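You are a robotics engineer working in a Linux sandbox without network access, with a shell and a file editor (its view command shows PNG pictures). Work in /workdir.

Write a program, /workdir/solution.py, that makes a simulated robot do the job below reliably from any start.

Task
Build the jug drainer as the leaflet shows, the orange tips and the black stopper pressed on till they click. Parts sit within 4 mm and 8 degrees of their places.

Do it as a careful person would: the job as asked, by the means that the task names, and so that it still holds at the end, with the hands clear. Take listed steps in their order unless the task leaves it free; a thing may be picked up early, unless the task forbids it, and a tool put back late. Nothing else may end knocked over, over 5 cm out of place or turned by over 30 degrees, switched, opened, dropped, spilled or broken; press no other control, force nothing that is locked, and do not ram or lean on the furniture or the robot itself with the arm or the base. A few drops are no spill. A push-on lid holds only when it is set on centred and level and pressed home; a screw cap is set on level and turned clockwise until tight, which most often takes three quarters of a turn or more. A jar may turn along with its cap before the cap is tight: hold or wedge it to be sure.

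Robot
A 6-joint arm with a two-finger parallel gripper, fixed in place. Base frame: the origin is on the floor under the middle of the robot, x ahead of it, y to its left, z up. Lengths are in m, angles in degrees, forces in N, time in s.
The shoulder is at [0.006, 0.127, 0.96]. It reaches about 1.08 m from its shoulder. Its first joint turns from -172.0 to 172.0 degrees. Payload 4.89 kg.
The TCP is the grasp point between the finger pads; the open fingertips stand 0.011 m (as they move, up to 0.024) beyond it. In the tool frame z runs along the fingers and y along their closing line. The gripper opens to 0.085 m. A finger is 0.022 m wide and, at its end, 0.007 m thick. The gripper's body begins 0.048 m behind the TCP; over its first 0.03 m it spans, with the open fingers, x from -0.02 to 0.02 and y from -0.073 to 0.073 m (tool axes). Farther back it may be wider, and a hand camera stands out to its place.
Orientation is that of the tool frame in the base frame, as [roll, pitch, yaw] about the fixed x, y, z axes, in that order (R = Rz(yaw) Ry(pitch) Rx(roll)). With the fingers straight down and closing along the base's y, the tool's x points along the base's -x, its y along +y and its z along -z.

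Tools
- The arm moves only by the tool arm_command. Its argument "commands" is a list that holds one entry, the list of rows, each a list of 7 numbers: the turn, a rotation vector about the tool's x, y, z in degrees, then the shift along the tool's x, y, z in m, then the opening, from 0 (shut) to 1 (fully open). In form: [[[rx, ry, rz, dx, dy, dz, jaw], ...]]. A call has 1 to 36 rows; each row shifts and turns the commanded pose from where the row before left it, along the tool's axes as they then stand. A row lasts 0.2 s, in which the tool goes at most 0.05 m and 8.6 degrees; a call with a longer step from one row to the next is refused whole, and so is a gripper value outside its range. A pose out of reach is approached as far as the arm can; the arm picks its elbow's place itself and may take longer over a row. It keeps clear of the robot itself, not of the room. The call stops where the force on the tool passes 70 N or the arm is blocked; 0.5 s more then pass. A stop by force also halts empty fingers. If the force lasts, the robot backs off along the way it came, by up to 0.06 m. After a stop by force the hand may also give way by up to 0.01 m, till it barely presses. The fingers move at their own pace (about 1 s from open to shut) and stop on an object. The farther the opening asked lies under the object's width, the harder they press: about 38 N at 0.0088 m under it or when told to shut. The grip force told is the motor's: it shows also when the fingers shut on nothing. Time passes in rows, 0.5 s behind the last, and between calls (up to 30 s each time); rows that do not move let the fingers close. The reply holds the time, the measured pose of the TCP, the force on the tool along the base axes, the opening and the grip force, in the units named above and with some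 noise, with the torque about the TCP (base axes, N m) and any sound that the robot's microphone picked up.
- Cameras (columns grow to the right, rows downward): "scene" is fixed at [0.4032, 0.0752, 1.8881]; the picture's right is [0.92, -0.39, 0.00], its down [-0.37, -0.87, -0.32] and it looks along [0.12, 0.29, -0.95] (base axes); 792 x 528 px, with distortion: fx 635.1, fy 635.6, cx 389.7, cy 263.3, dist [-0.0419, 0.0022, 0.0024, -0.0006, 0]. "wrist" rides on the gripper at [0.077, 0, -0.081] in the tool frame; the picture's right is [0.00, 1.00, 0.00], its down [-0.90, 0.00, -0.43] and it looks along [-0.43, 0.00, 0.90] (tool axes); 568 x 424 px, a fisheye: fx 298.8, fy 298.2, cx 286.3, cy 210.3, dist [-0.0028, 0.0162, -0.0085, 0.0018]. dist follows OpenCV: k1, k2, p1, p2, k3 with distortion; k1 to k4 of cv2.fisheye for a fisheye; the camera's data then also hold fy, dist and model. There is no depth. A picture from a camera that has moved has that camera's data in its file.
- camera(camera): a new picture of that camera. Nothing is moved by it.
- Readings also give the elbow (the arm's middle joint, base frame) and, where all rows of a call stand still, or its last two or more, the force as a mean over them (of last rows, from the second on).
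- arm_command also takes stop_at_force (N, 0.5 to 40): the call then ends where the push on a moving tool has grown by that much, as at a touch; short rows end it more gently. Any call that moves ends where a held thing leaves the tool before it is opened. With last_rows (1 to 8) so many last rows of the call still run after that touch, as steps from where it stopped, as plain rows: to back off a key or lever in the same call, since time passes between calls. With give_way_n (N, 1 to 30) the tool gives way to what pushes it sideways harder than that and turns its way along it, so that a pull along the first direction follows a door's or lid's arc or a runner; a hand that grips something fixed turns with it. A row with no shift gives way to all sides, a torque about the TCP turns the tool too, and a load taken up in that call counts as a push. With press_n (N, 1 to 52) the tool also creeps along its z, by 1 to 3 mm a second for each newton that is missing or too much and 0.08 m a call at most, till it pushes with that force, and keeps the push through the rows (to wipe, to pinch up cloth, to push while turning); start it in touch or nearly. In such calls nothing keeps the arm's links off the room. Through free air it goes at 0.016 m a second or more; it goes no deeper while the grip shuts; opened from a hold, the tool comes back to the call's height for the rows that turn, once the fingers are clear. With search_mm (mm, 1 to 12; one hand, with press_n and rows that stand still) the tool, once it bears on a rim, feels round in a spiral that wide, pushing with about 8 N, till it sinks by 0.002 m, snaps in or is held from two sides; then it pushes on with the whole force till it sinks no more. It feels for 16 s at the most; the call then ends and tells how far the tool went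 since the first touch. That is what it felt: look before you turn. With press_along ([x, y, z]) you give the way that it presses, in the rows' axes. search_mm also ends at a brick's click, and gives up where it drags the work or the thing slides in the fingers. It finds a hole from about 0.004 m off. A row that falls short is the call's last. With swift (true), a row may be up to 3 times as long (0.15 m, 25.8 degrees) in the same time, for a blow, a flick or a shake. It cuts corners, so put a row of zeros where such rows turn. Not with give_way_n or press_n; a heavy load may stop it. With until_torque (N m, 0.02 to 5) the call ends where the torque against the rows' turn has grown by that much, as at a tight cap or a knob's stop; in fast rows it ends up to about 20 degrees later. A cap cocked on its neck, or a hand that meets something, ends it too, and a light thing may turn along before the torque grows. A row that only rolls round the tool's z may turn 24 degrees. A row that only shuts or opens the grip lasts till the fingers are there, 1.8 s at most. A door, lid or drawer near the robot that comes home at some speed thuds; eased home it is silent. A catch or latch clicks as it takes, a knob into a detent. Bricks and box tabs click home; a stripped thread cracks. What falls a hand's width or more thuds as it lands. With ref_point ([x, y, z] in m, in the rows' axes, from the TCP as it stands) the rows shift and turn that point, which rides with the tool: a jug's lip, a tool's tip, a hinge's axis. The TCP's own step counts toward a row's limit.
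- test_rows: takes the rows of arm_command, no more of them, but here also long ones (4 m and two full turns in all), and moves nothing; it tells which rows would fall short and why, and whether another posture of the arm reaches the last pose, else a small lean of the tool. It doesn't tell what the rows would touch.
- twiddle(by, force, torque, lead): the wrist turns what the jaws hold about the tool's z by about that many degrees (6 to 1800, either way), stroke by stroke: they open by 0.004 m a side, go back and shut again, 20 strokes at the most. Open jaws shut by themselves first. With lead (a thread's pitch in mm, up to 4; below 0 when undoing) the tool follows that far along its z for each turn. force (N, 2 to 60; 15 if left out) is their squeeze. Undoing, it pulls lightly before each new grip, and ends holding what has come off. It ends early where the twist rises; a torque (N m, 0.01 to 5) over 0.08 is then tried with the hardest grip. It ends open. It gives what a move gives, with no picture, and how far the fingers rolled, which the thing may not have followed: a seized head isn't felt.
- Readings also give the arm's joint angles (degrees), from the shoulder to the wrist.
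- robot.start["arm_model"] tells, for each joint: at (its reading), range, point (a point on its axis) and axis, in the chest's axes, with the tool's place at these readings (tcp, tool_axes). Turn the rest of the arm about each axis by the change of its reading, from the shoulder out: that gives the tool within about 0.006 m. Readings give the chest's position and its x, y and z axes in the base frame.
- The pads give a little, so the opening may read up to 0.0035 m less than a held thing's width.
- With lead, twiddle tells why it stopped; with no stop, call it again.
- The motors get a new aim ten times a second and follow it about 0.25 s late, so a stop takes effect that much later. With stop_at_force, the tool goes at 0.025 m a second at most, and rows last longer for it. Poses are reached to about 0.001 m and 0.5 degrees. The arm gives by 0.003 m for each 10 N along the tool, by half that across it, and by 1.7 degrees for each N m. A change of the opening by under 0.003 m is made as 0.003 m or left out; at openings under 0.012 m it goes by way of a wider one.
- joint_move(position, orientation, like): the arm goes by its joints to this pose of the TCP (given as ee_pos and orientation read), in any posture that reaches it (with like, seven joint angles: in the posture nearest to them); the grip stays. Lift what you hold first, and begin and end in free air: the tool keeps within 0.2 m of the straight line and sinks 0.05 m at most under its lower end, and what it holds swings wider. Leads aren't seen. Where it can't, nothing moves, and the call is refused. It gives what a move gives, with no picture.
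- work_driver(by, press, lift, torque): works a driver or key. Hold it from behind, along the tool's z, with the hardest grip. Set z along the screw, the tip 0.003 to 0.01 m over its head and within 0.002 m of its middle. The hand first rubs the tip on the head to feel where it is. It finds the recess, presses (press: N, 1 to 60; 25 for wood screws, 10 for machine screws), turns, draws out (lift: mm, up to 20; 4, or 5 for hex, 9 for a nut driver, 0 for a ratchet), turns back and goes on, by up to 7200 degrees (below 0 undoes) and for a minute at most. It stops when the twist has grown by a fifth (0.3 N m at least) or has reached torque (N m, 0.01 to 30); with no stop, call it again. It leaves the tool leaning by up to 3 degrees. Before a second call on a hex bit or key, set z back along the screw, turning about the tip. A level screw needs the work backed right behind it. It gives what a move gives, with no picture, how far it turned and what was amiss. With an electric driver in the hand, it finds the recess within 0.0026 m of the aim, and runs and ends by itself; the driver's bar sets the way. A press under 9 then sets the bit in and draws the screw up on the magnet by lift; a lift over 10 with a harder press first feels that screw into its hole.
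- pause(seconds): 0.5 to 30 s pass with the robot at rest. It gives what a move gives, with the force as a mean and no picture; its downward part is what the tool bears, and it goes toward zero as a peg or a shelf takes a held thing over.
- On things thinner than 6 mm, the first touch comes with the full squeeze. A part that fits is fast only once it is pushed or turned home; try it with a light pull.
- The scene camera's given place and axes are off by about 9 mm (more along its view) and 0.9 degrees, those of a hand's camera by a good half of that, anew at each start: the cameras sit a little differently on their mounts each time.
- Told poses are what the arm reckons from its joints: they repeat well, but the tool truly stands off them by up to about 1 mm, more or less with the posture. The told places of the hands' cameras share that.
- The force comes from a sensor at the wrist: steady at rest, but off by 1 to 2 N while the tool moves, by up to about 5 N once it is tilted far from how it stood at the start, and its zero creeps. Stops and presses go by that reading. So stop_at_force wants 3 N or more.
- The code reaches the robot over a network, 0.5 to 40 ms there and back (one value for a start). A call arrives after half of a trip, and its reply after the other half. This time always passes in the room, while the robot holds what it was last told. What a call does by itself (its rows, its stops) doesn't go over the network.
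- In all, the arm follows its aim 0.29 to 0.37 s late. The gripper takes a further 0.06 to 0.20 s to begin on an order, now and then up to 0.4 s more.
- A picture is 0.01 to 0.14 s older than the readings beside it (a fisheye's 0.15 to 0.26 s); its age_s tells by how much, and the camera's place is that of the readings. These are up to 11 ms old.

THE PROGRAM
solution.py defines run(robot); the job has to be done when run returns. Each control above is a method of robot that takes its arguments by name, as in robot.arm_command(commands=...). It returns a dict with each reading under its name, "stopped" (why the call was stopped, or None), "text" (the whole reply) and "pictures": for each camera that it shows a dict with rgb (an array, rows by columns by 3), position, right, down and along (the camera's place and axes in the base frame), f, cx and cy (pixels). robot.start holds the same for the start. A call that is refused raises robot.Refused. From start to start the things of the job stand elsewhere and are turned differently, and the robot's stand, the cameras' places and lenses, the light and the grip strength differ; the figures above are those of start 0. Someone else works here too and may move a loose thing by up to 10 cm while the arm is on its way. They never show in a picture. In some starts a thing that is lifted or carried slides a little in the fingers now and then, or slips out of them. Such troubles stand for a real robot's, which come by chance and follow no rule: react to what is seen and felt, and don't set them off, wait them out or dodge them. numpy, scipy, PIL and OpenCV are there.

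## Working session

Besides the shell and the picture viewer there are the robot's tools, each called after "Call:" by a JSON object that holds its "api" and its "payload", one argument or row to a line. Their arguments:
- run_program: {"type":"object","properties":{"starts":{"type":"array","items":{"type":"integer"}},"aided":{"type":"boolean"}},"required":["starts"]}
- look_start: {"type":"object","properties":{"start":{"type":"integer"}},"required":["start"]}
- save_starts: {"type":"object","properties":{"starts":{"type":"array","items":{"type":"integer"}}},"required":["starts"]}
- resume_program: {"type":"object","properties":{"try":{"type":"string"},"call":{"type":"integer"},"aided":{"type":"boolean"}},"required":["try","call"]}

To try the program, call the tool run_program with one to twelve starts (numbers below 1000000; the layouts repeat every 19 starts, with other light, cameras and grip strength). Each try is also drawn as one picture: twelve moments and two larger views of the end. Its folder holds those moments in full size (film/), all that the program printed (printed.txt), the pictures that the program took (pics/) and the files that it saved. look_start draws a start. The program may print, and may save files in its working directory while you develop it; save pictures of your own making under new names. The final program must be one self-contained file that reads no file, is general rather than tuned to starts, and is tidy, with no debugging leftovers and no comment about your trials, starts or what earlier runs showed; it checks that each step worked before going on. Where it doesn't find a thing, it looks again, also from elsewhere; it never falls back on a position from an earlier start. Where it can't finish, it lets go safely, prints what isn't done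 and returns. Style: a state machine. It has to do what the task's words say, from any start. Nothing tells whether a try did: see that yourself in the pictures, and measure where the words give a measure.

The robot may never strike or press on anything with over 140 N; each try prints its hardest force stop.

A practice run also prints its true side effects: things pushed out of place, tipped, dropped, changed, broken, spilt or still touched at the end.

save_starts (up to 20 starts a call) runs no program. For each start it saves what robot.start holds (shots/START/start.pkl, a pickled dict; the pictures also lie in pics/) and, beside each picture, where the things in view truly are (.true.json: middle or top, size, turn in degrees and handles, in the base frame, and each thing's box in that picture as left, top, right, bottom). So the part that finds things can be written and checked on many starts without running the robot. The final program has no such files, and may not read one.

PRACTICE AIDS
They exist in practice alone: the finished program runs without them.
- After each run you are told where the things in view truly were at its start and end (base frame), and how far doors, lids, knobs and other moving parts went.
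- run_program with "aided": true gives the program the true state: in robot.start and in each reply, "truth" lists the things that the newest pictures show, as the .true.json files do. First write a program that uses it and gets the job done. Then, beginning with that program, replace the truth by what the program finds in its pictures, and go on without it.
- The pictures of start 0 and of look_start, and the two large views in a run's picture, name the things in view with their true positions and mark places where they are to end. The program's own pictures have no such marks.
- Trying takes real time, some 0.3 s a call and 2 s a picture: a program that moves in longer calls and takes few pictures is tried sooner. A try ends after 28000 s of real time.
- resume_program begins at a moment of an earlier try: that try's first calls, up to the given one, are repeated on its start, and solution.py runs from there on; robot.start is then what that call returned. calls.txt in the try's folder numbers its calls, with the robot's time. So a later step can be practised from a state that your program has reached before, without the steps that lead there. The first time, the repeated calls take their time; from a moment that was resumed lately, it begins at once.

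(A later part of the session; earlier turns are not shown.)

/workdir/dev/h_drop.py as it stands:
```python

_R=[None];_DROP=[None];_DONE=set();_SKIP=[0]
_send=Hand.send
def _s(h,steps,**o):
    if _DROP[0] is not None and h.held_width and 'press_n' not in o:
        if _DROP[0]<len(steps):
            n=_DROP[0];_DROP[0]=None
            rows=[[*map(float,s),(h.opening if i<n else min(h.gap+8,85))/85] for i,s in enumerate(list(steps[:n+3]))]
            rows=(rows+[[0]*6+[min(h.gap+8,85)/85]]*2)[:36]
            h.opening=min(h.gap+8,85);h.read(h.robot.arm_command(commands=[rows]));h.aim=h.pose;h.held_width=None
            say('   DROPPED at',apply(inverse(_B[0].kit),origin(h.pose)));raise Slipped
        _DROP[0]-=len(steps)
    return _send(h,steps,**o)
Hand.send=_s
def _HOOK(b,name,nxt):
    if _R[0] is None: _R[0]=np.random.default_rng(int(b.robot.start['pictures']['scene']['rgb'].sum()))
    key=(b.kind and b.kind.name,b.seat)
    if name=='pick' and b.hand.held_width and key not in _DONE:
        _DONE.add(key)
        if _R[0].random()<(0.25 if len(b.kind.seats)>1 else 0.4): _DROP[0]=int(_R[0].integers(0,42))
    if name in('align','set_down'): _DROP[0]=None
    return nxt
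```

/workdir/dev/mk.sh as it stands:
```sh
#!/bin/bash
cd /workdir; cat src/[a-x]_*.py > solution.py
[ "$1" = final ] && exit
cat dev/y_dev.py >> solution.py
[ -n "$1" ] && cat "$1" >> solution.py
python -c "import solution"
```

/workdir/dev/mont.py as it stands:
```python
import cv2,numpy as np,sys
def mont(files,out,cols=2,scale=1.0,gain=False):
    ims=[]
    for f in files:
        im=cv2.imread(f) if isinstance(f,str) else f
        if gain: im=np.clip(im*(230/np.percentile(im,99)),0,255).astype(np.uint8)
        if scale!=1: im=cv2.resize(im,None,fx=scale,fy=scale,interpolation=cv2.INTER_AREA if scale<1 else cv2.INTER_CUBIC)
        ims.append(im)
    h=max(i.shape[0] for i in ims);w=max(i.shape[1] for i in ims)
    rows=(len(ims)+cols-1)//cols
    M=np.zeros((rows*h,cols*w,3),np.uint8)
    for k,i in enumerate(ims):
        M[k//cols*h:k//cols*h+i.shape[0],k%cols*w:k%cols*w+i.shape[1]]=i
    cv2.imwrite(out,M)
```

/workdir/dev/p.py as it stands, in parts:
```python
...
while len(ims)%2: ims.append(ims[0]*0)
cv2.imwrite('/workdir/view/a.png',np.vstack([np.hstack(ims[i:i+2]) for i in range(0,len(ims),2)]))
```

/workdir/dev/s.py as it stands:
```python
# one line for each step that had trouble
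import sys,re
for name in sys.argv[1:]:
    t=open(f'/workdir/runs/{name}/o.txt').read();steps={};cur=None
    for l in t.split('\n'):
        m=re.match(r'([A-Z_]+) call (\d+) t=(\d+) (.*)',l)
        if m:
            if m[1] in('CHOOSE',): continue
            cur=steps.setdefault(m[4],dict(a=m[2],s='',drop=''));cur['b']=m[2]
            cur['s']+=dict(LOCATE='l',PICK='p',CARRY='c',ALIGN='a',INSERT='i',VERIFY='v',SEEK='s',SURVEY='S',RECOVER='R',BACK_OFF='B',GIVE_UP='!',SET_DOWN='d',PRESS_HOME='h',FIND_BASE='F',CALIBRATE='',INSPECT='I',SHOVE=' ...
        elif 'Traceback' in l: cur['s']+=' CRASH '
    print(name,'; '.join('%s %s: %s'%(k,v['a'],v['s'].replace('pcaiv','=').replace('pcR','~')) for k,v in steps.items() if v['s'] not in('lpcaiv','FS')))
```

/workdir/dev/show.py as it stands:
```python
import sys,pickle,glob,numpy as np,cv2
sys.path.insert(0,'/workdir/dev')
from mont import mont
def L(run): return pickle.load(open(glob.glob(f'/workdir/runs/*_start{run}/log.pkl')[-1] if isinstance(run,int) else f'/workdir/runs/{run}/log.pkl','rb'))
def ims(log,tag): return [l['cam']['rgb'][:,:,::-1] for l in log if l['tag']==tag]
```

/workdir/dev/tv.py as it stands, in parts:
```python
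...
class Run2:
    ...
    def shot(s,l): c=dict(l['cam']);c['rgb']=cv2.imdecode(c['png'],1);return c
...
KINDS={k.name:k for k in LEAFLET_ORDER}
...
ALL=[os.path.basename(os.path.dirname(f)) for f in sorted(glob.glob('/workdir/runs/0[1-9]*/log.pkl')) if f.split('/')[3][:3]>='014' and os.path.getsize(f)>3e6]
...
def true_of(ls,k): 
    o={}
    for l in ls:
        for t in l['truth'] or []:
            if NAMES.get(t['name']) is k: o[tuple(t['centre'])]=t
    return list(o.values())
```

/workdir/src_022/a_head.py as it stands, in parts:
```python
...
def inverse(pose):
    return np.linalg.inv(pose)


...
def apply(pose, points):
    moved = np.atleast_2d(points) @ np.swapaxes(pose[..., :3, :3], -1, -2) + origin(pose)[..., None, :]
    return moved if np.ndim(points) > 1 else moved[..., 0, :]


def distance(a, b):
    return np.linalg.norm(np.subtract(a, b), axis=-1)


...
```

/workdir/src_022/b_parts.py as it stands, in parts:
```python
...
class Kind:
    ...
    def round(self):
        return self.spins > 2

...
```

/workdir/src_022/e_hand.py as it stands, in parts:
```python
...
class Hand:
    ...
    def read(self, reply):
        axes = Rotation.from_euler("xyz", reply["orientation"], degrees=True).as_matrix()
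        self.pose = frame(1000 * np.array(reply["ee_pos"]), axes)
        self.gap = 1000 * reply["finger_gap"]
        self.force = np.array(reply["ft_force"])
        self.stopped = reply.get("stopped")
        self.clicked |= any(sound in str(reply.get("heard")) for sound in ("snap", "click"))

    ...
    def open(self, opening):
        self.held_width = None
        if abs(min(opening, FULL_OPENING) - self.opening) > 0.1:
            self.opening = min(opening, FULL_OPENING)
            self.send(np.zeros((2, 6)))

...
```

View /workdir/runs/022_start56/film.png

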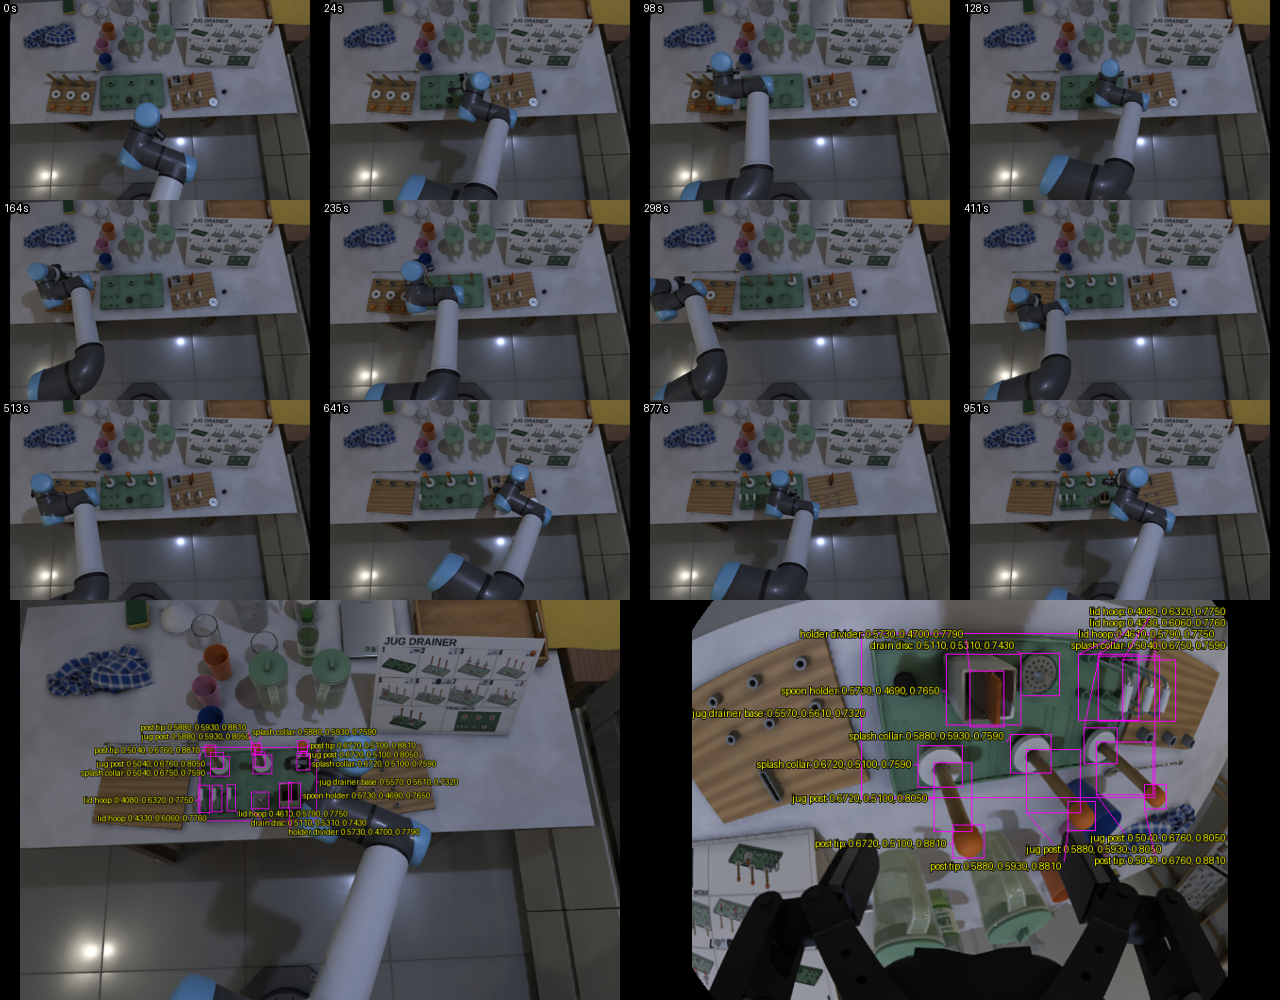

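```bash
cd /workdir; python dev/v.py 022_start55 40 75| cut -c1-420; python dev/v.py 022_start55 130 160| cut -c1-420;  python dev/v.py 022_start60 125 165| cut -c1-420; python dev/v.py 022_start58 380 425| cut -c1-420; python dev/v.py 022_start57 465 500| cut -c1-520; python dev/v.py 022_start60 497 530| cut -c1-520; python dev/v.py 022_start55 409 470| cut -c1-520
```

```text
post 0: |LOCAT44 [-292.6 32. 84. ] tilt 0 ERR [-1. -1.4 1. ]/ 0 |PICK48 c0.4T w 16 lean 15->15 gap 16.0 [-1.6 -0. 118. ] |CARRY55 |ALIGN58 slip [-1.4 -0. -4.5] [0.3 2.4 -0.1] goal z 853.8 |INSER62 F z 872.5 |ALIGN64 slip [-0. -0. -0.3] [0.2 1.3 -0.1] goal z 849.3 |INSER66 F z 849.3 > 68 {P8, } {} [-0.9, -0.4, 7.1] z 849.2 |VERIF71 [117.6 45. 93.2] tilt 0 ERR [-0.2 -0.8 -0.7]/ 0 seat 0

collar 0: |LOCAT131 [-285.6 -36.7 14. ] tilt 0 ERR [0.3 0.2 1. ]/ 0 |PICK135 F z 746.8 c0.8T w 52 lean 0->0 gap 65.2 [0. 0. 22.6]
collar 0: |INSPE141
collar 0: |LOCAT149 [-309.7 -17.4 14. ] tilt 0 ERR [0.9 -0.2 1. ]/ 0 |PICK153 c0.8T w 52 lean 0->0 gap 51.6 [0. 0. 22.1] |CARRY160

collar 0: |LOCAT125 [-291.8 14.5 14. ] tilt 0 ERR [-0.7 -0.6 0.3]/ 0 |PICK129 c0.8T w 52 lean 0->0 gap 65.6 [0. 0. 22.6]
collar 0: |INSPE137
collar 0: |LOCAT145 [-291.8 14.5 14. ] tilt 0 ERR [-12.7 -44.6 0.3]/ 0 |SEEK149 [-310.7 57.2 13.9] tilt 2 ERR [0.1 0.3 0.2]/ 0
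collar 0: |LOCAT156 [-310.7 57.3 14. ] tilt 0 ERR [0.1 0.4 0.3]/ 0 |PICK160 c0.8T w 52 lean 0->0 gap 51.2 [0. 0. 22.3]

stopper 0: |LOCAT382 [471.6 -130.9 12. ] tilt 90 ERR [0.4 0. 1. ]/ 90 |PICK386 c5.4F w 24 lean 30->30 gap 20.7 [-15.2 -0. 19.2] |SET_D393
stopper 0: |LOCAT399 [563.9 -0.7 9.5] tilt 0 ERR [0.4 0.8 0.5]/ 0 |PICK404 c0.5T w 24 lean 0->0 gap 20.7 [0. -0. 25.9] |CARRY411 |ALIGN414 slip [0. -0. -0.2] [0. 0.2 -0. ] goal z 757.1 |INSER416 F z 765.6 > 418 {P10, S4} {'sank', went: [-0.0003, -0.0007, -0.0091], 'snap'} [0.1, 0.3, 1.7] z 756.3 |VERIF421 [148. -54.1 29.3] tilt 2 ERR [0.4 0.2 0.3]/ 0 seat 0

divider 0: |LOCAT466 [350. 56.7 54. ] tilt 2 ERR [0.6 0.2 1.7]/ 3 |PICK470 c0.4T w 45 lean 2->0 gap 44.9 [0. -0. 88.7] |CARRY477 |ALIGN480 slip [0.6 -0.2 -1.3] [-1. -1.7 0. ] goal z 825.8 |INSER484 F z 888.3 |ALIGN486 slip [0.4 -0.2 -1.1] [-1.1 -1.6 0. ] goal z 825.5 |INSER488 F z 824.1 > 490 {P8, } {} [-2.0, -1.4, 7.9] z 824.0 |VERIF493 [75.5 -53.1 66.7] tilt 0 ERR [-0.2 -0.5 -0.5]/ 0 seat 0
divider 0: |INSPE498

divider 0: |LOCAT498 [342.3 35.2 54. ] tilt 3 ERR [0.8 0.7 0.3]/ 3 |PICK502 c0.4T w 45 lean 3->0 gap 44.8 [0. -0. 88.] |CARRY509 |ALIGN512 slip [-0.4 -0.1 -2.4] [0. 0.7 0. ] goal z 824.8 |INSER514 F z 886.3 |ALIGN516 slip [-0. -0.1 0.3] [-0.3 -0.5 0. ] goal z 822.0 |INSER518 F z 822.3 > 520 {P8, } {} [-0.7, -0.3, 8.3] z 822.1 |VERIF523 [76.5 -55.1 68.2] tilt 0 ERR [-0.4 -1.3 -0.5]/ 0 seat 0
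divider 0: |INSPE528

stopper 0: |LOCAT409 [427.5 -142.3 9.5] tilt 0 |PICK413 c1.8T w 24 lean 23->23 gap 20.8 [-7.4 -0. 26.6] |CARRY420 > 422 {} {'the held thing left the tool'} [0.1, 0.1, 0.7] z 788.9 EXC Slipped err [562.8 179.4 788.9] self.carry_to(shift((self.kind.entry - self.kind.let_go + 20) * Z) @ s |RECOV422 |SEEK425 [289.7 -160.7 10. ] tilt 91
stopper 0: |LOCAT433 [289.4 -160.5 10.7] tilt 87 |PICK439 c5.4F w 24 lean 27->30 gap 20.8 [-17.4 0. 20. ] |SET_D446
stopper 0: |LOCAT452 [657.8 -46.3 8.7] tilt 4 |PICK457 c0.7T w 24 lean 4->0 gap 20.8 [-0. -0. 26.5] |CARRY464 |ALIGN467 slip [0.1 0. 0. ] [0. 0.5 -0. ] goal z 757.5 |INSER469 > 470 {5} {"F's line, as far along as the tool got", 'snap'} [0.2, -0.5, -0.6] z 757.0
```

```bash
cd /workdir; cat > dev/t42.py <<'E'
exec(open('/workdir/dev/tv.py').read())
for n in ALL:
    r=Run2(n);S=[(j,l) for j,l in enumerate(r.log) if l['tag']=='state' and l['name']=='recover']
    for j,s in S:
        d=s['snap'];k=KINDS[d['kind']];K=inverse(d['kit']);at0=apply(K@d['hand']['pose']@inverse(d['plan']['grip']),k.middle)
        ls=[];
        for l in r.log[j+1:]:
            if l['tag']=='state' and l['name'] in('pick','give_up'): break
            if l['tag']!='state': ls.append(l)
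        others=[apply(p['pose'],k.middle) for i,p in enumerate(d['parts']) if p['kind']==d['kind'] and i!=d['part'] and p['pose'] is not None]
        T=[np.array(t['centre'])*1000 for t in true_of(ls,k)];T=[t for t in T if all(distance(t,o)>15 for o in others)]
        print(n[:3]+n[-3:],k.name[:6],at0.round().astype(int),'->',(apply(K,T[-1]).round().astype(int),int(distance(apply(K,T[-1])[:2],at0[:2]))) if T else None)
E
python dev/t42.py | sed 's/array//; s/  */ /g' | sort -k2,2 | awk '{printf "%s | ",$0} NR%3==0{print ""}'
```

```text
014rt2 collar [-299 -30 125] -> (([-299, -31, 13]), 1) | 015t20 collar [-289 7 140] -> (([-290, 8, 13]), 1) | 015t21 collar [ 22 28 196] -> (([-55, 15, 23]), 78) | 
015t21 collar [-117 46 184] -> (([-117, 46, 47]), 0) | 015t23 collar [114 43 210] -> (([49, 64, 24]), 68) | 015t24 collar [113 44 198] -> (([76, 39, 24]), 37) | 
015t25 collar [-412 7 197] -> (([-453, 1, 13]), 41) | 015t26 collar [-270 30 156] -> (([-271, 27, 14]), 3) | 015t26 collar [-347 -6 209] -> (([-348, -3, 14]), 2) | 
015t27 collar [ 0 44 185] -> (([ 0, 45, 48]), 1) | 015t27 collar [-448 -11 180] -> (([-448, -11, 13]), 0) | 015t27 collar [119 46 195] -> (([118, 44, 48]), 1) | 
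017t41 collar [ -3 45 197] -> (([-41, 45, 25]), 38) | 017t42 collar [ 0 45 196] -> (([ 1, 46, 49]), 1) | 017t42 collar [-163 41 196] -> (([-214, 33, 5]), 51) | 
017t44 collar [ 0 46 184] -> (([ 0, 44, 48]), 1) | 017t45 collar [-118 46 185] -> (([-116, 45, 49]), 1) | 020t50 collar [102 41 195] -> (([72, 37, 23]), 30) | 
020t53 collar [-372 56 102] -> (([-371, 55, 13]), 1) | 015t26 divide [201 -15 157] -> (([267, 99, 7]), 131) | 015t26 divide [237 82 262] -> (([407, 90, 8]), 169) | 
015t27 divide [ 76 -54 157] -> (([ 76, -53, 68]), 1) | 017t43 divide [369 31 149] -> (([369, 30, 54]), 1) | 020t50 divide [338 33 157] -> (([379, -46, 16]), 89) | 
020t52 divide [ 76 -55 144] -> (([ 49, -163, 1]), 111) | 014rt1 drain [465 -69 78] -> (([502, -76, 12]), 38) | 014rt7 drain [302 -42 138] -> (([388, -44, 21]), 85) | 
015t21 drain [ 20 -51 133] -> (([-1798, 626, -699]), 1940) | 015t23 drain [ 69 -58 136] -> (([-1819, 937, -698]), 2134) | 015t24 drain [ 72 -56 74] -> (([199, -53, 24]), 126) | 
015t25 drain [456 -86 74] -> (([456, -84, 21]), 2) | 015t26 drain [214 -45 75] -> (([280, -30, 29]), 67) | 015t26 drain [279 -29 118] -> (([279, -23, 28]), 5) | 
015t27 drain [517 -16 137] -> (([518, -17, 12]), 1) | 017t45 drain [173 -46 137] -> (([254, -18, 22]), 85) | 017t46 drain [ -9 -54 136] -> (([ 11, -53, 41]), 20) | 
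020t50 drain [-12 -52 62] -> (([-12, -54, 31]), 2) | 020t52 drain [ 12 -52 63] -> (([ 23, -50, 38]), 10) | 020t52 drain [ 23 -49 136] -> (([ 25, -49, 38]), 1) | 
020t52 drain [-10 -54 74] -> (([ 14, -53, 40]), 24) | 014rt2 hoop [-31 -53 103] -> (([ 45, -40, 35]), 77) | 015t20 hoop [-155 -54 90] -> (([-158, -54, 65]), 3) | 
015t21 hoop [-155 -53 103] -> (([-87, -38, 32]), 69) | 015t21 hoop [-85 -38 169] -> (([-104, -48, 34]), 20) | 015t23 hoop [166 -72 103] -> (([173, -41, 27]), 32) | 
015t24 hoop [171 -60 102] -> (([231, -62, 11]), 60) | 015t25 hoop [-76 -53 155] -> (([-68, -4, 24]), 49) | 015t25 hoop [-81 -52 102] -> (([-75, -55, 43]), 6) | 
015t25 hoop [262 -68 102] -> (([302, -69, 53]), 40) | 015t27 hoop [293 -73 102] -> (([292, -73, 53]), 0) | 017t41 hoop [348 -75 102] -> (([349, -75, 54]), 0) | 
017t42 hoop [-155 -54 102] -> (([-281, -89, 8]), 131) | 017t43 hoop [-155 -53 101] -> (([-214, -111, 13]), 82) | 020t50 hoop [ 9 -62 102] -> (([ 45, -65, 31]), 36) | 
020t50 hoop [106 -62 102] -> (([ 91, -39, 38]), 27) | 020t50 hoop [588 -45 24] -> (([590, -44, 3]), 1) | 020t50 hoop [589 -50 155] -> (([593, -56, 3]), 7) | 
020t50 hoop [593 -46 146] -> (([603, -47, 3]), 9) | 020t52 hoop [ 73 -56 102] -> (([122, -56, 36]), 48) | 020t53 hoop [199 -69 102] -> (([172, -65, 34]), 27) | 
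020t53 hoop [355 -76 103] -> (([355, -78, 53]), 1) | 015t21 orange [ 23 63 204] -> (([41, 78, 29]), 23) | 015t21 orange [-116 45 190] -> (([-157, 58, 43]), 42) | 
015t21 orange [119 44 191] -> (([ 86, 115, 9]), 77) | 015t21 orange [600 2 31] -> (([610, 7, 10]), 12) | 015t25 orange [-457 -74 122] -> (([-458, -73, 19]), 0) | 
015t27 orange [ 61 24 203] -> (([-17, -7, 30]), 83) | 015t27 orange [-375 -98 203] -> (([-375, -98, 19]), 0) | 017t41 orange [-193 5 121] -> (([-206, -14, 12]), 23) | 
017t44 orange [-117 44 202] -> (([-70, 48, 31]), 47) | 017t45 orange [-156 13 203] -> (([-255, 105, 12]), 135) | 017t45 orange [-259 -80 67] -> (([-259, -79, 20]), 0) | 
017t45 orange [-306 -35 104] -> (([-369, -59, 20]), 67) | 017t46 orange [-119 0 203] -> (([-175, 122, 12]), 134) | 017t46 orange [-407 -67 67] -> (([-455, -84, 20]), 51) | 
020t49 orange [-118 46 189] -> (([-126, 46, 178]), 8) | 020t52 orange [-356 -105 67] -> (([-356, -105, 19]), 0) | 020t52 orange [118 45 202] -> (([64, 24, 30]), 58) | 
014rt2 post [-151 42 140] -> (([-188, 12, 30]), 47) | 015t20 post [-29 98 315] -> (([-149, 143, 7]), 127) | 015t21 post [-118 46 128] -> (([-117, 45, 93]), 0) | 
015t23 post [-117 45 140] -> (([-64, 35, 41]), 54) | 015t23 post [-380 82 140] -> (([-380, 82, 83]), 0) | 015t24 post [-119 45 141] -> (([-119, 45, 94]), 0) | 
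015t25 post [-371 67 141] -> (([-370, 70, 83]), 3) | 015t25 post [-457 71 140] -> (([-456, 71, 83]), 0) | 015t26 post [ 1 42 141] -> (([ 1, 45, 95]), 2) | 
015t26 post [-160 45 140] -> (([-191, -13, 8]), 65) | 017t41 post [-190 75 140] -> (([-246, 83, 84]), 57) | 017t44 post [-369 68 140] -> (([-370, 70, 83]), 2) | 
017t44 post [-97 57 140] -> (([-91, 71, 27]), 14) | 017t46 post [-218 49 140] -> (([-304, 52, 84]), 85) | 020t49 post [-301 51 140] -> (([-326, 11, 17]), 46) | 
020t50 post [ -4 46 140] -> (([11, 13, 26]), 36) | 020t50 post [ 36 48 140] -> (([24, 73, 26]), 28) | 020t52 post [-223 41 141] -> (([-204, 59, 34]), 25) | 
015t20 spoon [228 84 135] -> (([168, 98, 25]), 62) | 015t21 spoon [ 76 -53 237] -> (([ 71, -143, 24]), 90) | 015t23 spoon [ 89 -44 153] -> (([58, 56, 45]), 105) | 
015t25 spoon [199 9 154] -> (([227, 26, 43]), 33) | 015t26 spoon [164 -9 154] -> (([266, 37, 35]), 111) | 015t27 spoon [192 8 155] -> (([219, 21, 43]), 30) | 
017t41 spoon [ 76 -54 77] -> (([ 70, -54, 60]), 5) | 020t51 spoon [ 96 -45 154] -> (([61, 18, 51]), 72) | 020t52 spoon [ 76 -54 88] -> (([ 76, -54, 54]), 0) | 
020t53 spoon [ 76 -53 154] -> (([ 76, -55, 54]), 1) | 015t20 stoppe [569 0 38] -> None | 015t21 stoppe [437 -85 61] -> None | 
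015t23 stoppe [ 399 -150 134] -> None | 015t24 stoppe [269 -27 129] -> None | 015t26 stoppe [207 -71 62] -> None | 
017t40 stoppe [418 -92 62] -> None | 017t43 stoppe [150 -56 128] -> None | 017t45 stoppe [217 -74 62] -> None | 
020t51 stoppe [148 -55 76] -> None | 022t55 stoppe [224 -78 61] -> None | 
```

```bash
cd /workdir; dev/mk.sh dev/h_drop.py
```

```text
(no output)
```

Call:
{"api": "run_program", "payload": {
  "starts": [61,62,63,64,65,66,67],
  "aided": true
}}

```text
start 61: the program ran to its end; ended at 1228 s after 678 calls; force stops 0; side effects: none; picture: runs/023_start61/film.png
truly, at the start (base frame, m): jug drainer base middle [0.532, 0.378, 0.732], turned -43.0 degrees; jug post middle [0.246, 0.756, 0.794], turned -139.0 degrees; splash collar middle [0.194, 0.71, 0.724], turned -139.0 degrees; lid hoop middle [0.74, 0.078, 0.764], turned 134.0 degrees; jug post middle [0.303, 0.692, 0.794], turned -139.0 degrees; splash collar middle [0.251, 0.646, 0.724], turned -139.0 degrees; lid hoop middle [0.698, 0.121, 0.764], turned 134.0 degrees; jug post middle [0.36, 0.627, 0.794], turned -139.0 degrees; splash collar middle [0.308, 0.581, 0.724], turned -139.0 degrees; lid hoop middle [0.656, 0.163, 0.764], turned 134.0 degrees; drain disc middle [0.85, -0.037, 0.723], turned -120.0 degrees; spoon holder middle [0.74, 0.229, 0.754], turned 44.0 degrees; holder divider middle [0.803, 0.164, 0.764], turned 134.0 degrees; post tip middle [0.138, 0.661, 0.73], turned -139.0 degrees; post tip middle [0.195, 0.597, 0.73], turned -139.0 degrees; post tip middle [0.252, 0.532, 0.73], turned -139.0 degrees
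truly, at the end (base frame, m): jug drainer base middle [0.532, 0.378, 0.732], turned -43.0 degrees; jug post middle [0.476, 0.49, 0.805], turned -133.0 degrees; splash collar middle [0.476, 0.491, 0.759], turned -158.0 degrees; lid hoop middle [0.435, 0.394, 0.776], turned -42.0 degrees; jug post middle [0.563, 0.411, 0.805], turned -145.0 degrees; splash collar middle [0.563, 0.411, 0.759], turned -150.0 degrees; lid hoop middle [0.409, 0.418, 0.775], turned 138.0 degrees; jug post middle [0.649, 0.331, 0.805], turned -147.0 degrees; splash collar middle [0.65, 0.331, 0.759], turned -147.0 degrees; lid hoop middle [0.381, 0.443, 0.775], turned 137.0 degrees; drain disc middle [0.486, 0.346, 0.743], turned -120.0 degrees; spoon holder middle [0.552, 0.287, 0.765], turned -43.0 degrees; holder divider middle [0.552, 0.288, 0.779], turned 137.0 degrees; post tip middle [0.476, 0.49, 0.881], turned -133.0 degrees; post tip middle [0.563, 0.411, 0.881], turned -133.0 degrees; post tip middle [0.649, 0.331, 0.881], turned 105.0 degrees
The jug drainer is built.

start 62: the program ran to its end; ended at 1399 s after 783 calls; force stops 0; side effects: none; picture: runs/023_start62/film.png
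truly, at the start (base frame, m): jug drainer base middle [0.424, 0.492, 0.732], turned -45.0 degrees; jug post middle [0.143, 0.828, 0.794], turned -130.0 degrees; splash collar middle [0.098, 0.774, 0.724], turned -130.0 degrees; lid hoop middle [0.626, 0.181, 0.764], turned 124.0 degrees; jug post middle [0.209, 0.772, 0.794], turned -130.0 degrees; splash collar middle [0.164, 0.719, 0.724], turned -130.0 degrees; lid hoop middle [0.593, 0.231, 0.764], turned 124.0 degrees; jug post middle [0.275, 0.717, 0.794], turned -130.0 degrees; splash collar middle [0.23, 0.664, 0.724], turned -130.0 degrees; lid hoop middle [0.56, 0.281, 0.764], turned 124.0 degrees; drain disc middle [0.718, 0.112, 0.732], turned 120.0 degrees; spoon holder middle [0.654, 0.33, 0.754], turned 34.0 degrees; holder divider middle [0.705, 0.254, 0.764], turned 124.0 degrees; post tip middle [0.05, 0.717, 0.73], turned -130.0 degrees; post tip middle [0.116, 0.662, 0.73], turned -130.0 degrees; post tip middle [0.182, 0.607, 0.73], turned -130.0 degrees
truly, at the end (base frame, m): jug drainer base middle [0.424, 0.492, 0.732], turned -45.0 degrees; jug post middle [0.373, 0.607, 0.805], turned -136.0 degrees; splash collar middle [0.373, 0.608, 0.759], turned -134.0 degrees; lid hoop middle [0.331, 0.509, 0.775], turned 135.0 degrees; jug post middle [0.456, 0.524, 0.805], turned -145.0 degrees; splash collar middle [0.456, 0.523, 0.759], turned -24.0 degrees; jug post middle [0.539, 0.439, 0.805], turned -134.0 degrees; splash collar middle [0.539, 0.439, 0.759], turned -136.0 degrees; drain disc middle [0.377, 0.463, 0.743], turned 143.0 degrees; spoon holder middle [0.439, 0.4, 0.765], turned -45.0 degrees; holder divider middle [0.743, 0.299, 0.739], turned 119.0 degrees; post tip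 middle [0.373, 0.607, 0.881], turned -143.0 degrees; post tip middle [0.456, 0.524, 0.881], turned -127.0 degrees; post tip middle [0.539, 0.439, 0.881], turned -138.0 degrees; drain stopper middle [0.49, 0.349, 0.74], turned -102.0 degrees; hoop board middle [0.657, 0.225, 0.722], turned 34.0 degrees
Not done: divider 1

start 63: the program ran to its end; ended at 1465 s after 770 calls; force stops 0; side effects: none; picture: runs/023_start63/film.png
truly, at the start (base frame, m): jug drainer base middle [0.418, 0.493, 0.732], turned -44.0 degrees; jug post middle [0.138, 0.86, 0.794], turned -134.0 degrees; splash collar middle [0.089, 0.81, 0.724], turned -134.0 degrees; lid hoop middle [0.629, 0.191, 0.764], turned 135.0 degrees; jug post middle [0.199, 0.8, 0.794], turned -134.0 degrees; splash collar middle [0.15, 0.75, 0.724], turned -134.0 degrees; lid hoop middle [0.587, 0.233, 0.764], turned 135.0 degrees; jug post middle [0.261, 0.74, 0.794], turned -134.0 degrees; splash collar middle [0.212, 0.69, 0.724], turned -134.0 degrees; lid hoop middle [0.544, 0.276, 0.764], turned 135.0 degrees; drain disc middle [0.687, 0.116, 0.732], turned -167.0 degrees; spoon holder middle [0.628, 0.342, 0.754], turned 45.0 degrees; holder divider middle [0.692, 0.278, 0.764], turned 135.0 degrees; post tip middle [0.037, 0.757, 0.73], turned -134.0 degrees; post tip middle [0.098, 0.697, 0.73], turned -134.0 degrees; post tip middle [0.16, 0.637, 0.73], turned -134.0 degrees
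truly, at the end (base frame, m): jug drainer base middle [0.418, 0.493, 0.732], turned -44.0 degrees; jug post middle [0.364, 0.607, 0.805], turned -134.0 degrees; splash collar middle [0.365, 0.607, 0.759], turned -147.0 degrees; lid hoop middle [0.293, 0.543, 0.76], turned 134.0 degrees; jug post middle [0.45, 0.525, 0.805], turned -148.0 degrees; splash collar middle [0.45, 0.526, 0.759], turned -133.0 degrees; lid hoop middle [0.267, 0.564, 0.775], turned 136.0 degrees; jug post middle [0.534, 0.443, 0.805], turned -145.0 degrees; splash collar middle [0.533, 0.443, 0.759], turned -129.0 degrees; lid hoop middle [0.586, 0.445, 0.725], turned -139.0 degrees; drain disc middle [0.687, 0.116, 0.732], turned -167.0 degrees; spoon holder middle [0.628, 0.342, 0.754], turned 45.0 degrees; holder divider middle [0.692, 0.278, 0.764], turned 135.0 degrees; post tip middle [0.364, 0.607, 0.881], turned -136.0 degrees; post tip middle [0.45, 0.525, 0.881], turned -142.0 degrees; post tip middle [0.534, 0.443, 0.881], turned -136.0 degrees
Not done: hoop 2, hoop 3, stopper 1, drain disc 1, spoon holder 1, divider 1

start 64: the program ran to its end; ended at 1235 s after 640 calls; force stops 0; side effects: none; picture: runs/023_start64/film.png
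truly, at the start (base frame, m): jug drainer base middle [0.397, 0.455, 0.732], turned -45.0 degrees; jug post middle [0.125, 0.803, 0.794], turned -132.0 degrees; splash collar middle [0.079, 0.751, 0.724], turned -132.0 degrees; lid hoop middle [0.594, 0.156, 0.764], turned 135.0 degrees; jug post middle [0.189, 0.745, 0.794], turned -132.0 degrees; splash collar middle [0.142, 0.693, 0.724], turned -132.0 degrees; lid hoop middle [0.552, 0.198, 0.764], turned 135.0 degrees; jug post middle [0.253, 0.688, 0.794], turned -132.0 degrees; splash collar middle [0.206, 0.636, 0.724], turned -132.0 degrees; lid hoop middle [0.509, 0.24, 0.764], turned 135.0 degrees; drain disc middle [0.751, 0.06, 0.723], turned 88.0 degrees; spoon holder middle [0.593, 0.307, 0.754], turned 45.0 degrees; holder divider middle [0.657, 0.243, 0.764], turned 135.0 degrees; post tip middle [0.029, 0.696, 0.73], turned -132.0 degrees; post tip middle [0.093, 0.638, 0.73], turned -132.0 degrees; post tip middle [0.157, 0.581, 0.73], turned -132.0 degrees
truly, at the end (base frame, m): jug drainer base middle [0.397, 0.455, 0.732], turned -45.0 degrees; jug post middle [0.345, 0.571, 0.805], turned -94.0 degrees; splash collar middle [0.345, 0.57, 0.759], turned -135.0 degrees; lid hoop middle [0.301, 0.475, 0.775], turned 135.0 degrees; jug post middle [0.428, 0.488, 0.805], turned -134.0 degrees; splash collar middle [0.428, 0.488, 0.759], turned -142.0 degrees; lid hoop middle [0.275, 0.501, 0.775], turned 135.0 degrees; jug post middle [0.512, 0.404, 0.805], turned -142.0 degrees; splash collar middle [0.512, 0.404, 0.759], turned -141.0 degrees; lid hoop middle [0.249, 0.527, 0.775], turned 135.0 degrees; drain disc middle [0.35, 0.426, 0.743], turned 68.0 degrees; spoon holder middle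 [0.412, 0.364, 0.765], turned 135.0 degrees; holder divider middle [0.411, 0.363, 0.779], turned 135.0 degrees; post tip middle [0.345, 0.571, 0.881], turned -139.0 degrees; post tip middle [0.428, 0.488, 0.881], turned -130.0 degrees; post tip middle [0.512, 0.404, 0.881], turned -139.0 degrees
The jug drainer is built.

start 65: the program ran to its end; ended at 1271 s after 715 calls; force stops 0; side effects: none; picture: runs/023_start65/film.png
truly, at the start (base frame, m): jug drainer base middle [0.465, 0.526, 0.732], turned -45.0 degrees; jug post middle [0.194, 0.873, 0.794], turned -143.0 degrees; splash collar middle [0.137, 0.831, 0.724], turned -143.0 degrees; lid hoop middle [0.665, 0.226, 0.764], turned 135.0 degrees; jug post middle [0.245, 0.804, 0.794], turned -143.0 degrees; splash collar middle [0.189, 0.762, 0.724], turned -143.0 degrees; lid hoop middle [0.622, 0.269, 0.764], turned 135.0 degrees; jug post middle [0.296, 0.735, 0.794], turned -143.0 degrees; splash collar middle [0.24, 0.693, 0.724], turned -143.0 degrees; lid hoop middle [0.58, 0.311, 0.764], turned 135.0 degrees; drain disc middle [0.823, 0.154, 0.723], turned 55.0 degrees; spoon holder middle [0.663, 0.378, 0.754], turned 45.0 degrees; holder divider middle [0.727, 0.314, 0.764], turned 135.0 degrees; post tip middle [0.078, 0.787, 0.73], turned -143.0 degrees; post tip middle [0.129, 0.718, 0.73], turned -143.0 degrees; post tip middle [0.18, 0.649, 0.73], turned -143.0 degrees
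truly, at the end (base frame, m): jug drainer base middle [0.468, 0.523, 0.732], turned -44.0 degrees; jug post middle [0.415, 0.638, 0.805], turned -156.0 degrees; splash collar middle [0.414, 0.638, 0.759], turned -150.0 degrees; lid hoop middle [0.37, 0.543, 0.776], turned 136.0 degrees; jug post middle [0.499, 0.555, 0.805], turned -112.0 degrees; splash collar middle [0.499, 0.556, 0.759], turned -144.0 degrees; lid hoop middle [0.345, 0.567, 0.775], turned 136.0 degrees; jug post middle [0.584, 0.473, 0.805], turned -146.0 degrees; splash collar middle [0.584, 0.474, 0.759], turned -148.0 degrees; lid hoop middle [0.319, 0.593, 0.775], turned 136.0 degrees; drain disc middle [0.422, 0.494, 0.743], turned 51.0 degrees; spoon holder middle [0.484, 0.432, 0.765], turned -44.0 degrees; holder divider middle [0.483, 0.431, 0.779], turned 136.0 degrees; post tip middle [0.415, 0.638, 0.881], turned -147.0 degrees; post tip middle [0.499, 0.555, 0.881], turned -152.0 degrees; post tip middle [0.584, 0.473, 0.881], turned -41.0 degrees
The jug drainer is built.

start 66: the program ran to its end; ended at 1260 s after 678 calls; force stops 0; side effects: none; picture: runs/023_start66/film.png
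truly, at the start (base frame, m): jug drainer base middle [0.502, 0.573, 0.732], turned -45.0 degrees; jug post middle [0.215, 0.912, 0.794], turned -137.0 degrees; splash collar middle [0.164, 0.864, 0.724], turned -137.0 degrees; lid hoop middle [0.692, 0.253, 0.764], turned 138.0 degrees; jug post middle [0.274, 0.85, 0.794], turned -137.0 degrees; splash collar middle [0.223, 0.802, 0.724], turned -137.0 degrees; lid hoop middle [0.647, 0.293, 0.764], turned 138.0 degrees; jug post middle [0.333, 0.787, 0.794], turned -137.0 degrees; splash collar middle [0.282, 0.739, 0.724], turned -137.0 degrees; lid hoop middle [0.603, 0.334, 0.764], turned 138.0 degrees; drain disc middle [0.937, 0.192, 0.723], turned -165.0 degrees; spoon holder middle [0.683, 0.404, 0.754], turned 48.0 degrees; holder divider middle [0.75, 0.343, 0.764], turned 138.0 degrees; post tip middle [0.11, 0.814, 0.73], turned -137.0 degrees; post tip middle [0.169, 0.751, 0.73], turned -137.0 degrees; post tip middle [0.228, 0.688, 0.73], turned -137.0 degrees
truly, at the end (base frame, m): jug drainer base middle [0.499, 0.577, 0.732], turned -45.0 degrees; jug post middle [0.448, 0.692, 0.805], turned -136.0 degrees; splash collar middle [0.448, 0.692, 0.759], turned -152.0 degrees; lid hoop middle [0.404, 0.597, 0.775], turned 135.0 degrees; jug post middle [0.531, 0.609, 0.805], turned -143.0 degrees; splash collar middle [0.531, 0.609, 0.759], turned 131.0 degrees; lid hoop middle [0.377, 0.623, 0.775], turned 135.0 degrees; jug post middle [0.614, 0.524, 0.805], turned -137.0 degrees; splash collar middle [0.615, 0.524, 0.759], turned -144.0 degrees; lid hoop middle [0.352, 0.649, 0.775], turned -45.0 degrees; drain disc middle [0.452, 0.548, 0.743], turned -95.0 degrees; spoon holder middle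 [0.514, 0.486, 0.765], turned 135.0 degrees; holder divider middle [0.514, 0.486, 0.779], turned 135.0 degrees; post tip middle [0.448, 0.692, 0.881], turned -138.0 degrees; post tip middle [0.531, 0.609, 0.881], turned -143.0 degrees; post tip middle [0.614, 0.524, 0.881], turned -155.0 degrees
The jug drainer is built.

start 67: the program ran to its end; ended at 1925 s after 1018 calls; force stops 0; side effects: none; picture: runs/023_start67/film.png
truly, at the start (base frame, m): jug drainer base middle [0.531, 0.38, 0.732], turned -43.0 degrees; jug post middle [0.262, 0.724, 0.794], turned -130.0 degrees; splash collar middle [0.217, 0.67, 0.724], turned -130.0 degrees; lid hoop middle [0.735, 0.085, 0.764], turned 135.0 degrees; jug post middle [0.328, 0.669, 0.794], turned -130.0 degrees; splash collar middle [0.283, 0.615, 0.724], turned -130.0 degrees; lid hoop middle [0.693, 0.127, 0.764], turned 135.0 degrees; jug post middle [0.394, 0.614, 0.794], turned -130.0 degrees; splash collar middle [0.349, 0.56, 0.724], turned -130.0 degrees; lid hoop middle [0.651, 0.17, 0.764], turned 135.0 degrees; drain disc middle [0.763, 0.046, 0.732], turned -37.0 degrees; spoon holder middle [0.734, 0.236, 0.754], turned 45.0 degrees; holder divider middle [0.798, 0.172, 0.764], turned 135.0 degrees; post tip middle [0.17, 0.614, 0.73], turned -130.0 degrees; post tip middle [0.236, 0.558, 0.73], turned -130.0 degrees; post tip middle [0.302, 0.503, 0.73], turned -130.0 degrees
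truly, at the end (base frame, m): jug drainer base middle [0.527, 0.378, 0.732], turned -43.0 degrees; jug post middle [0.471, 0.491, 0.805], turned -132.0 degrees; splash collar middle [0.472, 0.491, 0.759], turned -140.0 degrees; lid hoop middle [0.404, 0.418, 0.775], turned 137.0 degrees; jug post middle [0.558, 0.411, 0.805], turned -143.0 degrees; splash collar middle [0.558, 0.411, 0.759], turned -138.0 degrees; lid hoop middle [0.432, 0.393, 0.775], turned 137.0 degrees; jug post middle [0.645, 0.331, 0.805], turned -142.0 degrees; splash collar middle [0.645, 0.331, 0.759], turned -140.0 degrees; lid hoop middle [0.374, 0.445, 0.775], turned 137.0 degrees; drain disc middle [0.482, 0.346, 0.743], turned -1.0 degrees; spoon holder middle [0.547, 0.286, 0.765], turned -44.0 degrees; holder divider middle [0.547, 0.286, 0.779], turned -44.0 degrees; post tip middle [0.472, 0.491, 0.881], turned -134.0 degrees; post tip middle [0.558, 0.411, 0.881], turned -126.0 degrees; post tip middle [0.645, 0.331, 0.881], turned -146.0 degrees
The jug drainer is built.
```

```bash
cd /workdir; python dev/s.py 023_start{61,62,63,64,65,66,67}; grep -c "RECOVER" runs/023_*/o.txt
```

```text
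023_start61 post 2 98: l~sl=I; orange tip 0 245: l~slpdl=I; hoop 2 448: l~slpcaiaiaivI; spoon holder 0 584: l~sl=I; divider 0 639: lpcaiaivI
023_start62 collar 0 125: l~sl=I; collar 1 185: l~sl=I; stopper 0 440: l~slh; drain disc 0 479: l~sl=I; divider 0 565: l~slplslslslsSSSlslslsSS!
023_start63 collar 0 127: l~sl=I; hoop 0 333: l~sSlsSl=I; hoop 1 446: l~sSSlsSlslpIlslpIlpIlslslpIlslslpIlslslsls!
023_start64 post 2 98: l~slpdl=I; collar 2 243: l~sl=I; orange tip 0 305: lplsl=I; orange tip 1 356: l~sl=I; divider 0 605: l=I
023_start65 post 1 71: l~sl=I; collar 0 156: l~slvI; collar 1 198: l~slvI; orange tip 0 265: l~slpdlpdl=I; orange tip 2 398: l~sl=I; hoop 1 484: l~sl=I; spoon holder 0 620: l~sl=I; divider 0 680: l=I
023_start66 post 2 98: lpcaiaiv; collar 1 157: l~slpNIlpNIl=I; collar 2 264: l~sl=I; hoop 0 407: l~slpdl=I; hoop 1 487: lpcaRslvI; divider 0 639: lpcaiaivI
023_start67 post 2 98: l~sl=I; hoop 0 331: l~slpcaiaiaiRslslpBIlpBIlpBIlpdIlpcaiaiaiRslvI; hoop 1 586: l~sSl=I; hoop 2 665: SSSSlpdl=I; drain disc 0 832: lplsl=I; divider 0 912: l~slpBIlpIl=I
runs/023_start61/o.txt:4
runs/023_start62/o.txt:5
runs/023_start63/o.txt:3
runs/023_start64/o.txt:3
runs/023_start65/o.txt:7
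runs/023_start66/o.txt:4
runs/023_start67/o.txt:6
```

```bash
cd /workdir; python dev/v.py 023_start62 565 700| cut -c1-330; echo; python dev/v.py 023_start63 333 770| cut -c1-330
```

```text
divider 0: |LOCAT565 [367.6 33.8 54. ] tilt 3 ERR [1.4 0.2 0.6]/ 3 |PICK569 c0.4T w 45 lean 3->0 gap 45.0 [-0. 0. 90.4] |CARRY576 > 578 {} {'thud'} [-0.2, -1.1, -0.5] z 913.2 DROPPED at [301.4 10.5 202.6] EXC Slipped err [643.3 285. 913.2] self.carry_to(shift((self.kind.entry - self.kind.let_go + 20) * Z) @ s |RECOV578 |SEEK581 
divider 0: |LOCAT589 [348.4 68.1 60.6] tilt 11 ERR [-25.6 -7.1 32.2]/ 100 |PICK593 c0.5T w 45 lean 11->0 gap 85.3 [0. 0. 89.3]
divider 0: |LOCAT595 [348.4 68.1 60.6] tilt 11 ERR [-25.6 -7.1 32.2]/ 100 |SEEK599 [357.3 76.7 56.3] tilt 13 ERR [-13.4 -7.3 27.9]/ 100
divider 0: |LOCAT606 [357.3 76.7 56.3] tilt 13 ERR [-13.4 -7.3 27.9]/ 100 |SEEK610 [358.3 83.4 48.6] tilt 13 ERR [-7.8 -3.4 20.2]/ 100
divider 0: |LOCAT617 [358.3 83.4 48.6] tilt 13 ERR [-7.8 -3.4 20.2]/ 100 |SEEK621 [360. 85.3 53.7] tilt 9 ERR [-5.3 -3.2 25.3]/ 100
divider 0: |LOCAT628 [360. 85.3 53.7] tilt 9 ERR [-5.3 -3.2 25.3]/ 100 |SEEK632
divider 0: |SURVE639
divider 0: |SURVE661
divider 0: |SURVE683


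hoop 0: |LOCAT333 [241.6 -68.4 54.5] tilt 0 ERR [0.3 -0.1 1.6]/ 0 |PICK337 c0.3T w 58 lean 0->0 gap 57.6 [0. 0. 66.2] |CARRY344 DROPPED at [156.4 -64.8 123.8] EXC Slipped err [485.4 337.7 834.9] self.carry_to(shift((self.kind.entry - self.kind.let_go + 20) * Z) @ s |RECOV346 |SEEK349
hoop 0: |SURVE357
hoop 0: |LOCAT378 [-106.7 187. 42.3] tilt 5 ERR [-114.8 256.6 28.4]/ 90 |SEEK382
hoop 0: |SURVE389
hoop 0: |LOCAT410 [301.9 -70.2 54.5] tilt 1 ERR [-0.7 -0.2 1.6]/ 0 |PICK414 c0.3T w 58 lean 1->0 gap 57.6 [0. -0. 64.1] |CARRY421 |ALIGN424 slip [-2.3 -0. 0.8] [0.3 0.8 0. ] goal z 794.4 |INSER428 F z 795.0 > 430 {P8, } {} [-1.4, -1.9, 7.1] z 794.9 |VERIF433 [-155.1 -53.9 65.1] tilt 1 ERR [-1. -0. 1.2]/ 0 seat 0
hoop 0: |INSPE439
hoop 1: |LOCAT446 [361.5 -70.1 54.5] tilt 1 ERR [0.2 0.4 1.6]/ 0 |PICK450 c0.3T w 58 lean 1->0 gap 57.6 [-0. -0. 65.3] |CARRY457 DROPPED at [-118.3 -55.3 122. ] EXC Slipped err [294.5 535.4 833.1] self.carry_to(shift((self.kind.entry - self.kind.let_go + 20) * Z) @ s |RECOV459 |SEEK462
hoop 1: |SURVE470
hoop 1: |SURVE491
hoop 1: |LOCAT513 [-116.3 184.2 47.4] tilt 5 ERR [169.3 163.3 -1.5]/ 54 |SEEK517
hoop 1: |SURVE524
hoop 1: |LOCAT545 [431.8 154.6 48.2] tilt 3 ERR [250. -140.8 34.3]/ 90 |SEEK549 [566.7 189.7 44.6] tilt 32 ERR [371.3 -209.4 30.7]/ 90
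hoop 1: |LOCAT556 [571.9 189.5 52. ] tilt 145 ERR [374.9 -213.1 38.1]/ 90 |PICK560 F z 837.6 c13.7F w 6 lean 42->27 gap 18.8 [1.8 26. -3. ]
hoop 1: |INSPE567
hoop 1: |LOCAT577 [571.9 189.5 52. ] tilt 145 ERR [374.9 -213.1 38.1]/ 90 |SEEK583 [600.3 190.3 46.4] tilt 37 ERR [395.9 -232.3 32.5]/ 90
hoop 1: |LOCAT590 [600. 187.1 45.1] tilt 33 ERR [393.5 -234.4 31.2]/ 90 |PICK594 F z 826.4 c4.6T w 58 lean 55->23 gap 71.2 [-2.2 0. 76.4]
hoop 1: |INSPE602
hoop 1: |LOCAT613 [603.1 188.9 51.6] tilt 28 ERR [396.9 -235.2 37.7]/ 90 |PICK617 F z 817.1 c4.2T w 58 lean 58->30 gap 71.2 [4.4 0. 78.7]
hoop 1: |INSPE626
hoop 1: |LOCAT637 [603.1 188.9 51.6] tilt 28 ERR [396.9 -235.2 37.7]/ 90 |SEEK641 [598.8 202.6 42.2] tilt 39 ERR [403.4 -222.4 28.3]/ 90
hoop 1: |LOCAT648 [598.8 202.6 42.2] tilt 39 ERR [403.4 -222.4 28.3]/ 90 |SEEK652 [626.1 196.5 44.4] tilt 32 ERR [418.8 -245.7 30.5]/ 90
hoop 1: |LOCAT659 [628.5 194.2 46.5] tilt 30 ERR [418.9 -249. 32.6]/ 90 |PICK663 F z 819.3 c4.6T w 58 lean 60->30 gap 71.2 [-4.4 0. 78.7]
hoop 1: |INSPE671
hoop 1: |LOCAT681 [628.5 194.2 46.5] tilt 30 ERR [418.9 -249. 32.6]/ 90 |SEEK685 [590.1 173.8 46. ] tilt 9 ERR [377.2 -237. 32.1]/ 90
hoop 1: |LOCAT692 [590.1 173.8 46. ] tilt 9 ERR [377.2 -237. 32.1]/ 90 |SEEK696 [621.7 129.6 42.2] tilt 170 ERR [369.1 -290.8 28.3]/ 90
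hoop 1: |LOCAT703 [619.2 125.6 43.8] tilt 166 ERR [364.6 -291.9 29.9]/ 90 |PICK707 c12.5F w 6 lean 7->7 gap 18.8 [-1.8 26. -3. ]
hoop 1: |INSPE715
hoop 1: |LOCAT723 [619.2 125.6 43.8] tilt 166 ERR [364.6 -291.9 29.9]/ 90 |SEEK727 [613. 199.8 43.6] tilt 32 ERR [411.7 -234.2 29.7]/ 90
hoop 1: |LOCAT734 [613. 199.8 43.6] tilt 32 ERR [411.7 -234.2 29.7]/ 90 |SEEK738 [588.2 201.1 39.2] tilt 34 ERR [394.8 -216.1 25.3]/ 90
hoop 1: |LOCAT745 [588.2 201.1 39.2] tilt 34 ERR [394.8 -216.1 25.3]/ 90 |SEEK749 [610.2 203.1 37.7] tilt 141 ERR [411.9 -230. 23.8]/ 90
hoop 1: |LOCAT756 [610.2 203.1 37.7] tilt 141 ERR [411.9 -230. 23.8]/ 90 |SEEK762 [637.4 199.1 46.8] tilt 35 ERR [428.7 -251.7 32.9]/ 90 |GIVE_769
```

```bash
cd /workdir; cat dev/p.py; cat > dev/q.py <<'E'
# q.py RUN:call[:x,y,z]... crop of logged pictures
exec(open('/workdir/dev/tv.py').read())
ims=[];R={}
for a in sys.argv[1:]:
    n,c=a.split(':');r=R.setdefault(n,None) or Run2(n);R[n]=r
    l=[l for l in r.log if l['tag']!='state' and l['call']>=int(c)][0];im=r.shot(l)['rgb'][:,:,::-1].copy();cv2.putText(im,'%d %s'%(l['call'],l['tag']),(5,18),0,.55,(0,0,255),2);ims.append(im)
mont(ims,'/workdir/view/a.png',3)
E
python dev/q.py 023_start62:{585,587,591} 023_start63:{352,354,356,465,467,469}
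```

```text
# show logged pictures: run call1 call2 ...
exec(open('/workdir/dev/tv.py').read())
r=Run2(sys.argv[1]);ims=[]
for c in sys.argv[2:]:
    l=[l for l in r.log if l['tag']!='state' and l['call']>=int(c)][0]
    im=r.shot(l)['rgb'][:,:,::-1].copy();cv2.putText(im,'%d %s'%(l['call'],l['tag']),(5,18),0,.6,(0,0,255),2);ims.append(cv2.resize(im,(568,424)))
while len(ims)%2: ims.append(ims[0]*0)
cv2.imwrite('/workdir/view/a.png',np.vstack([np.hstack(ims[i:i+2]) for i in range(0,len(ims),2)]))
```

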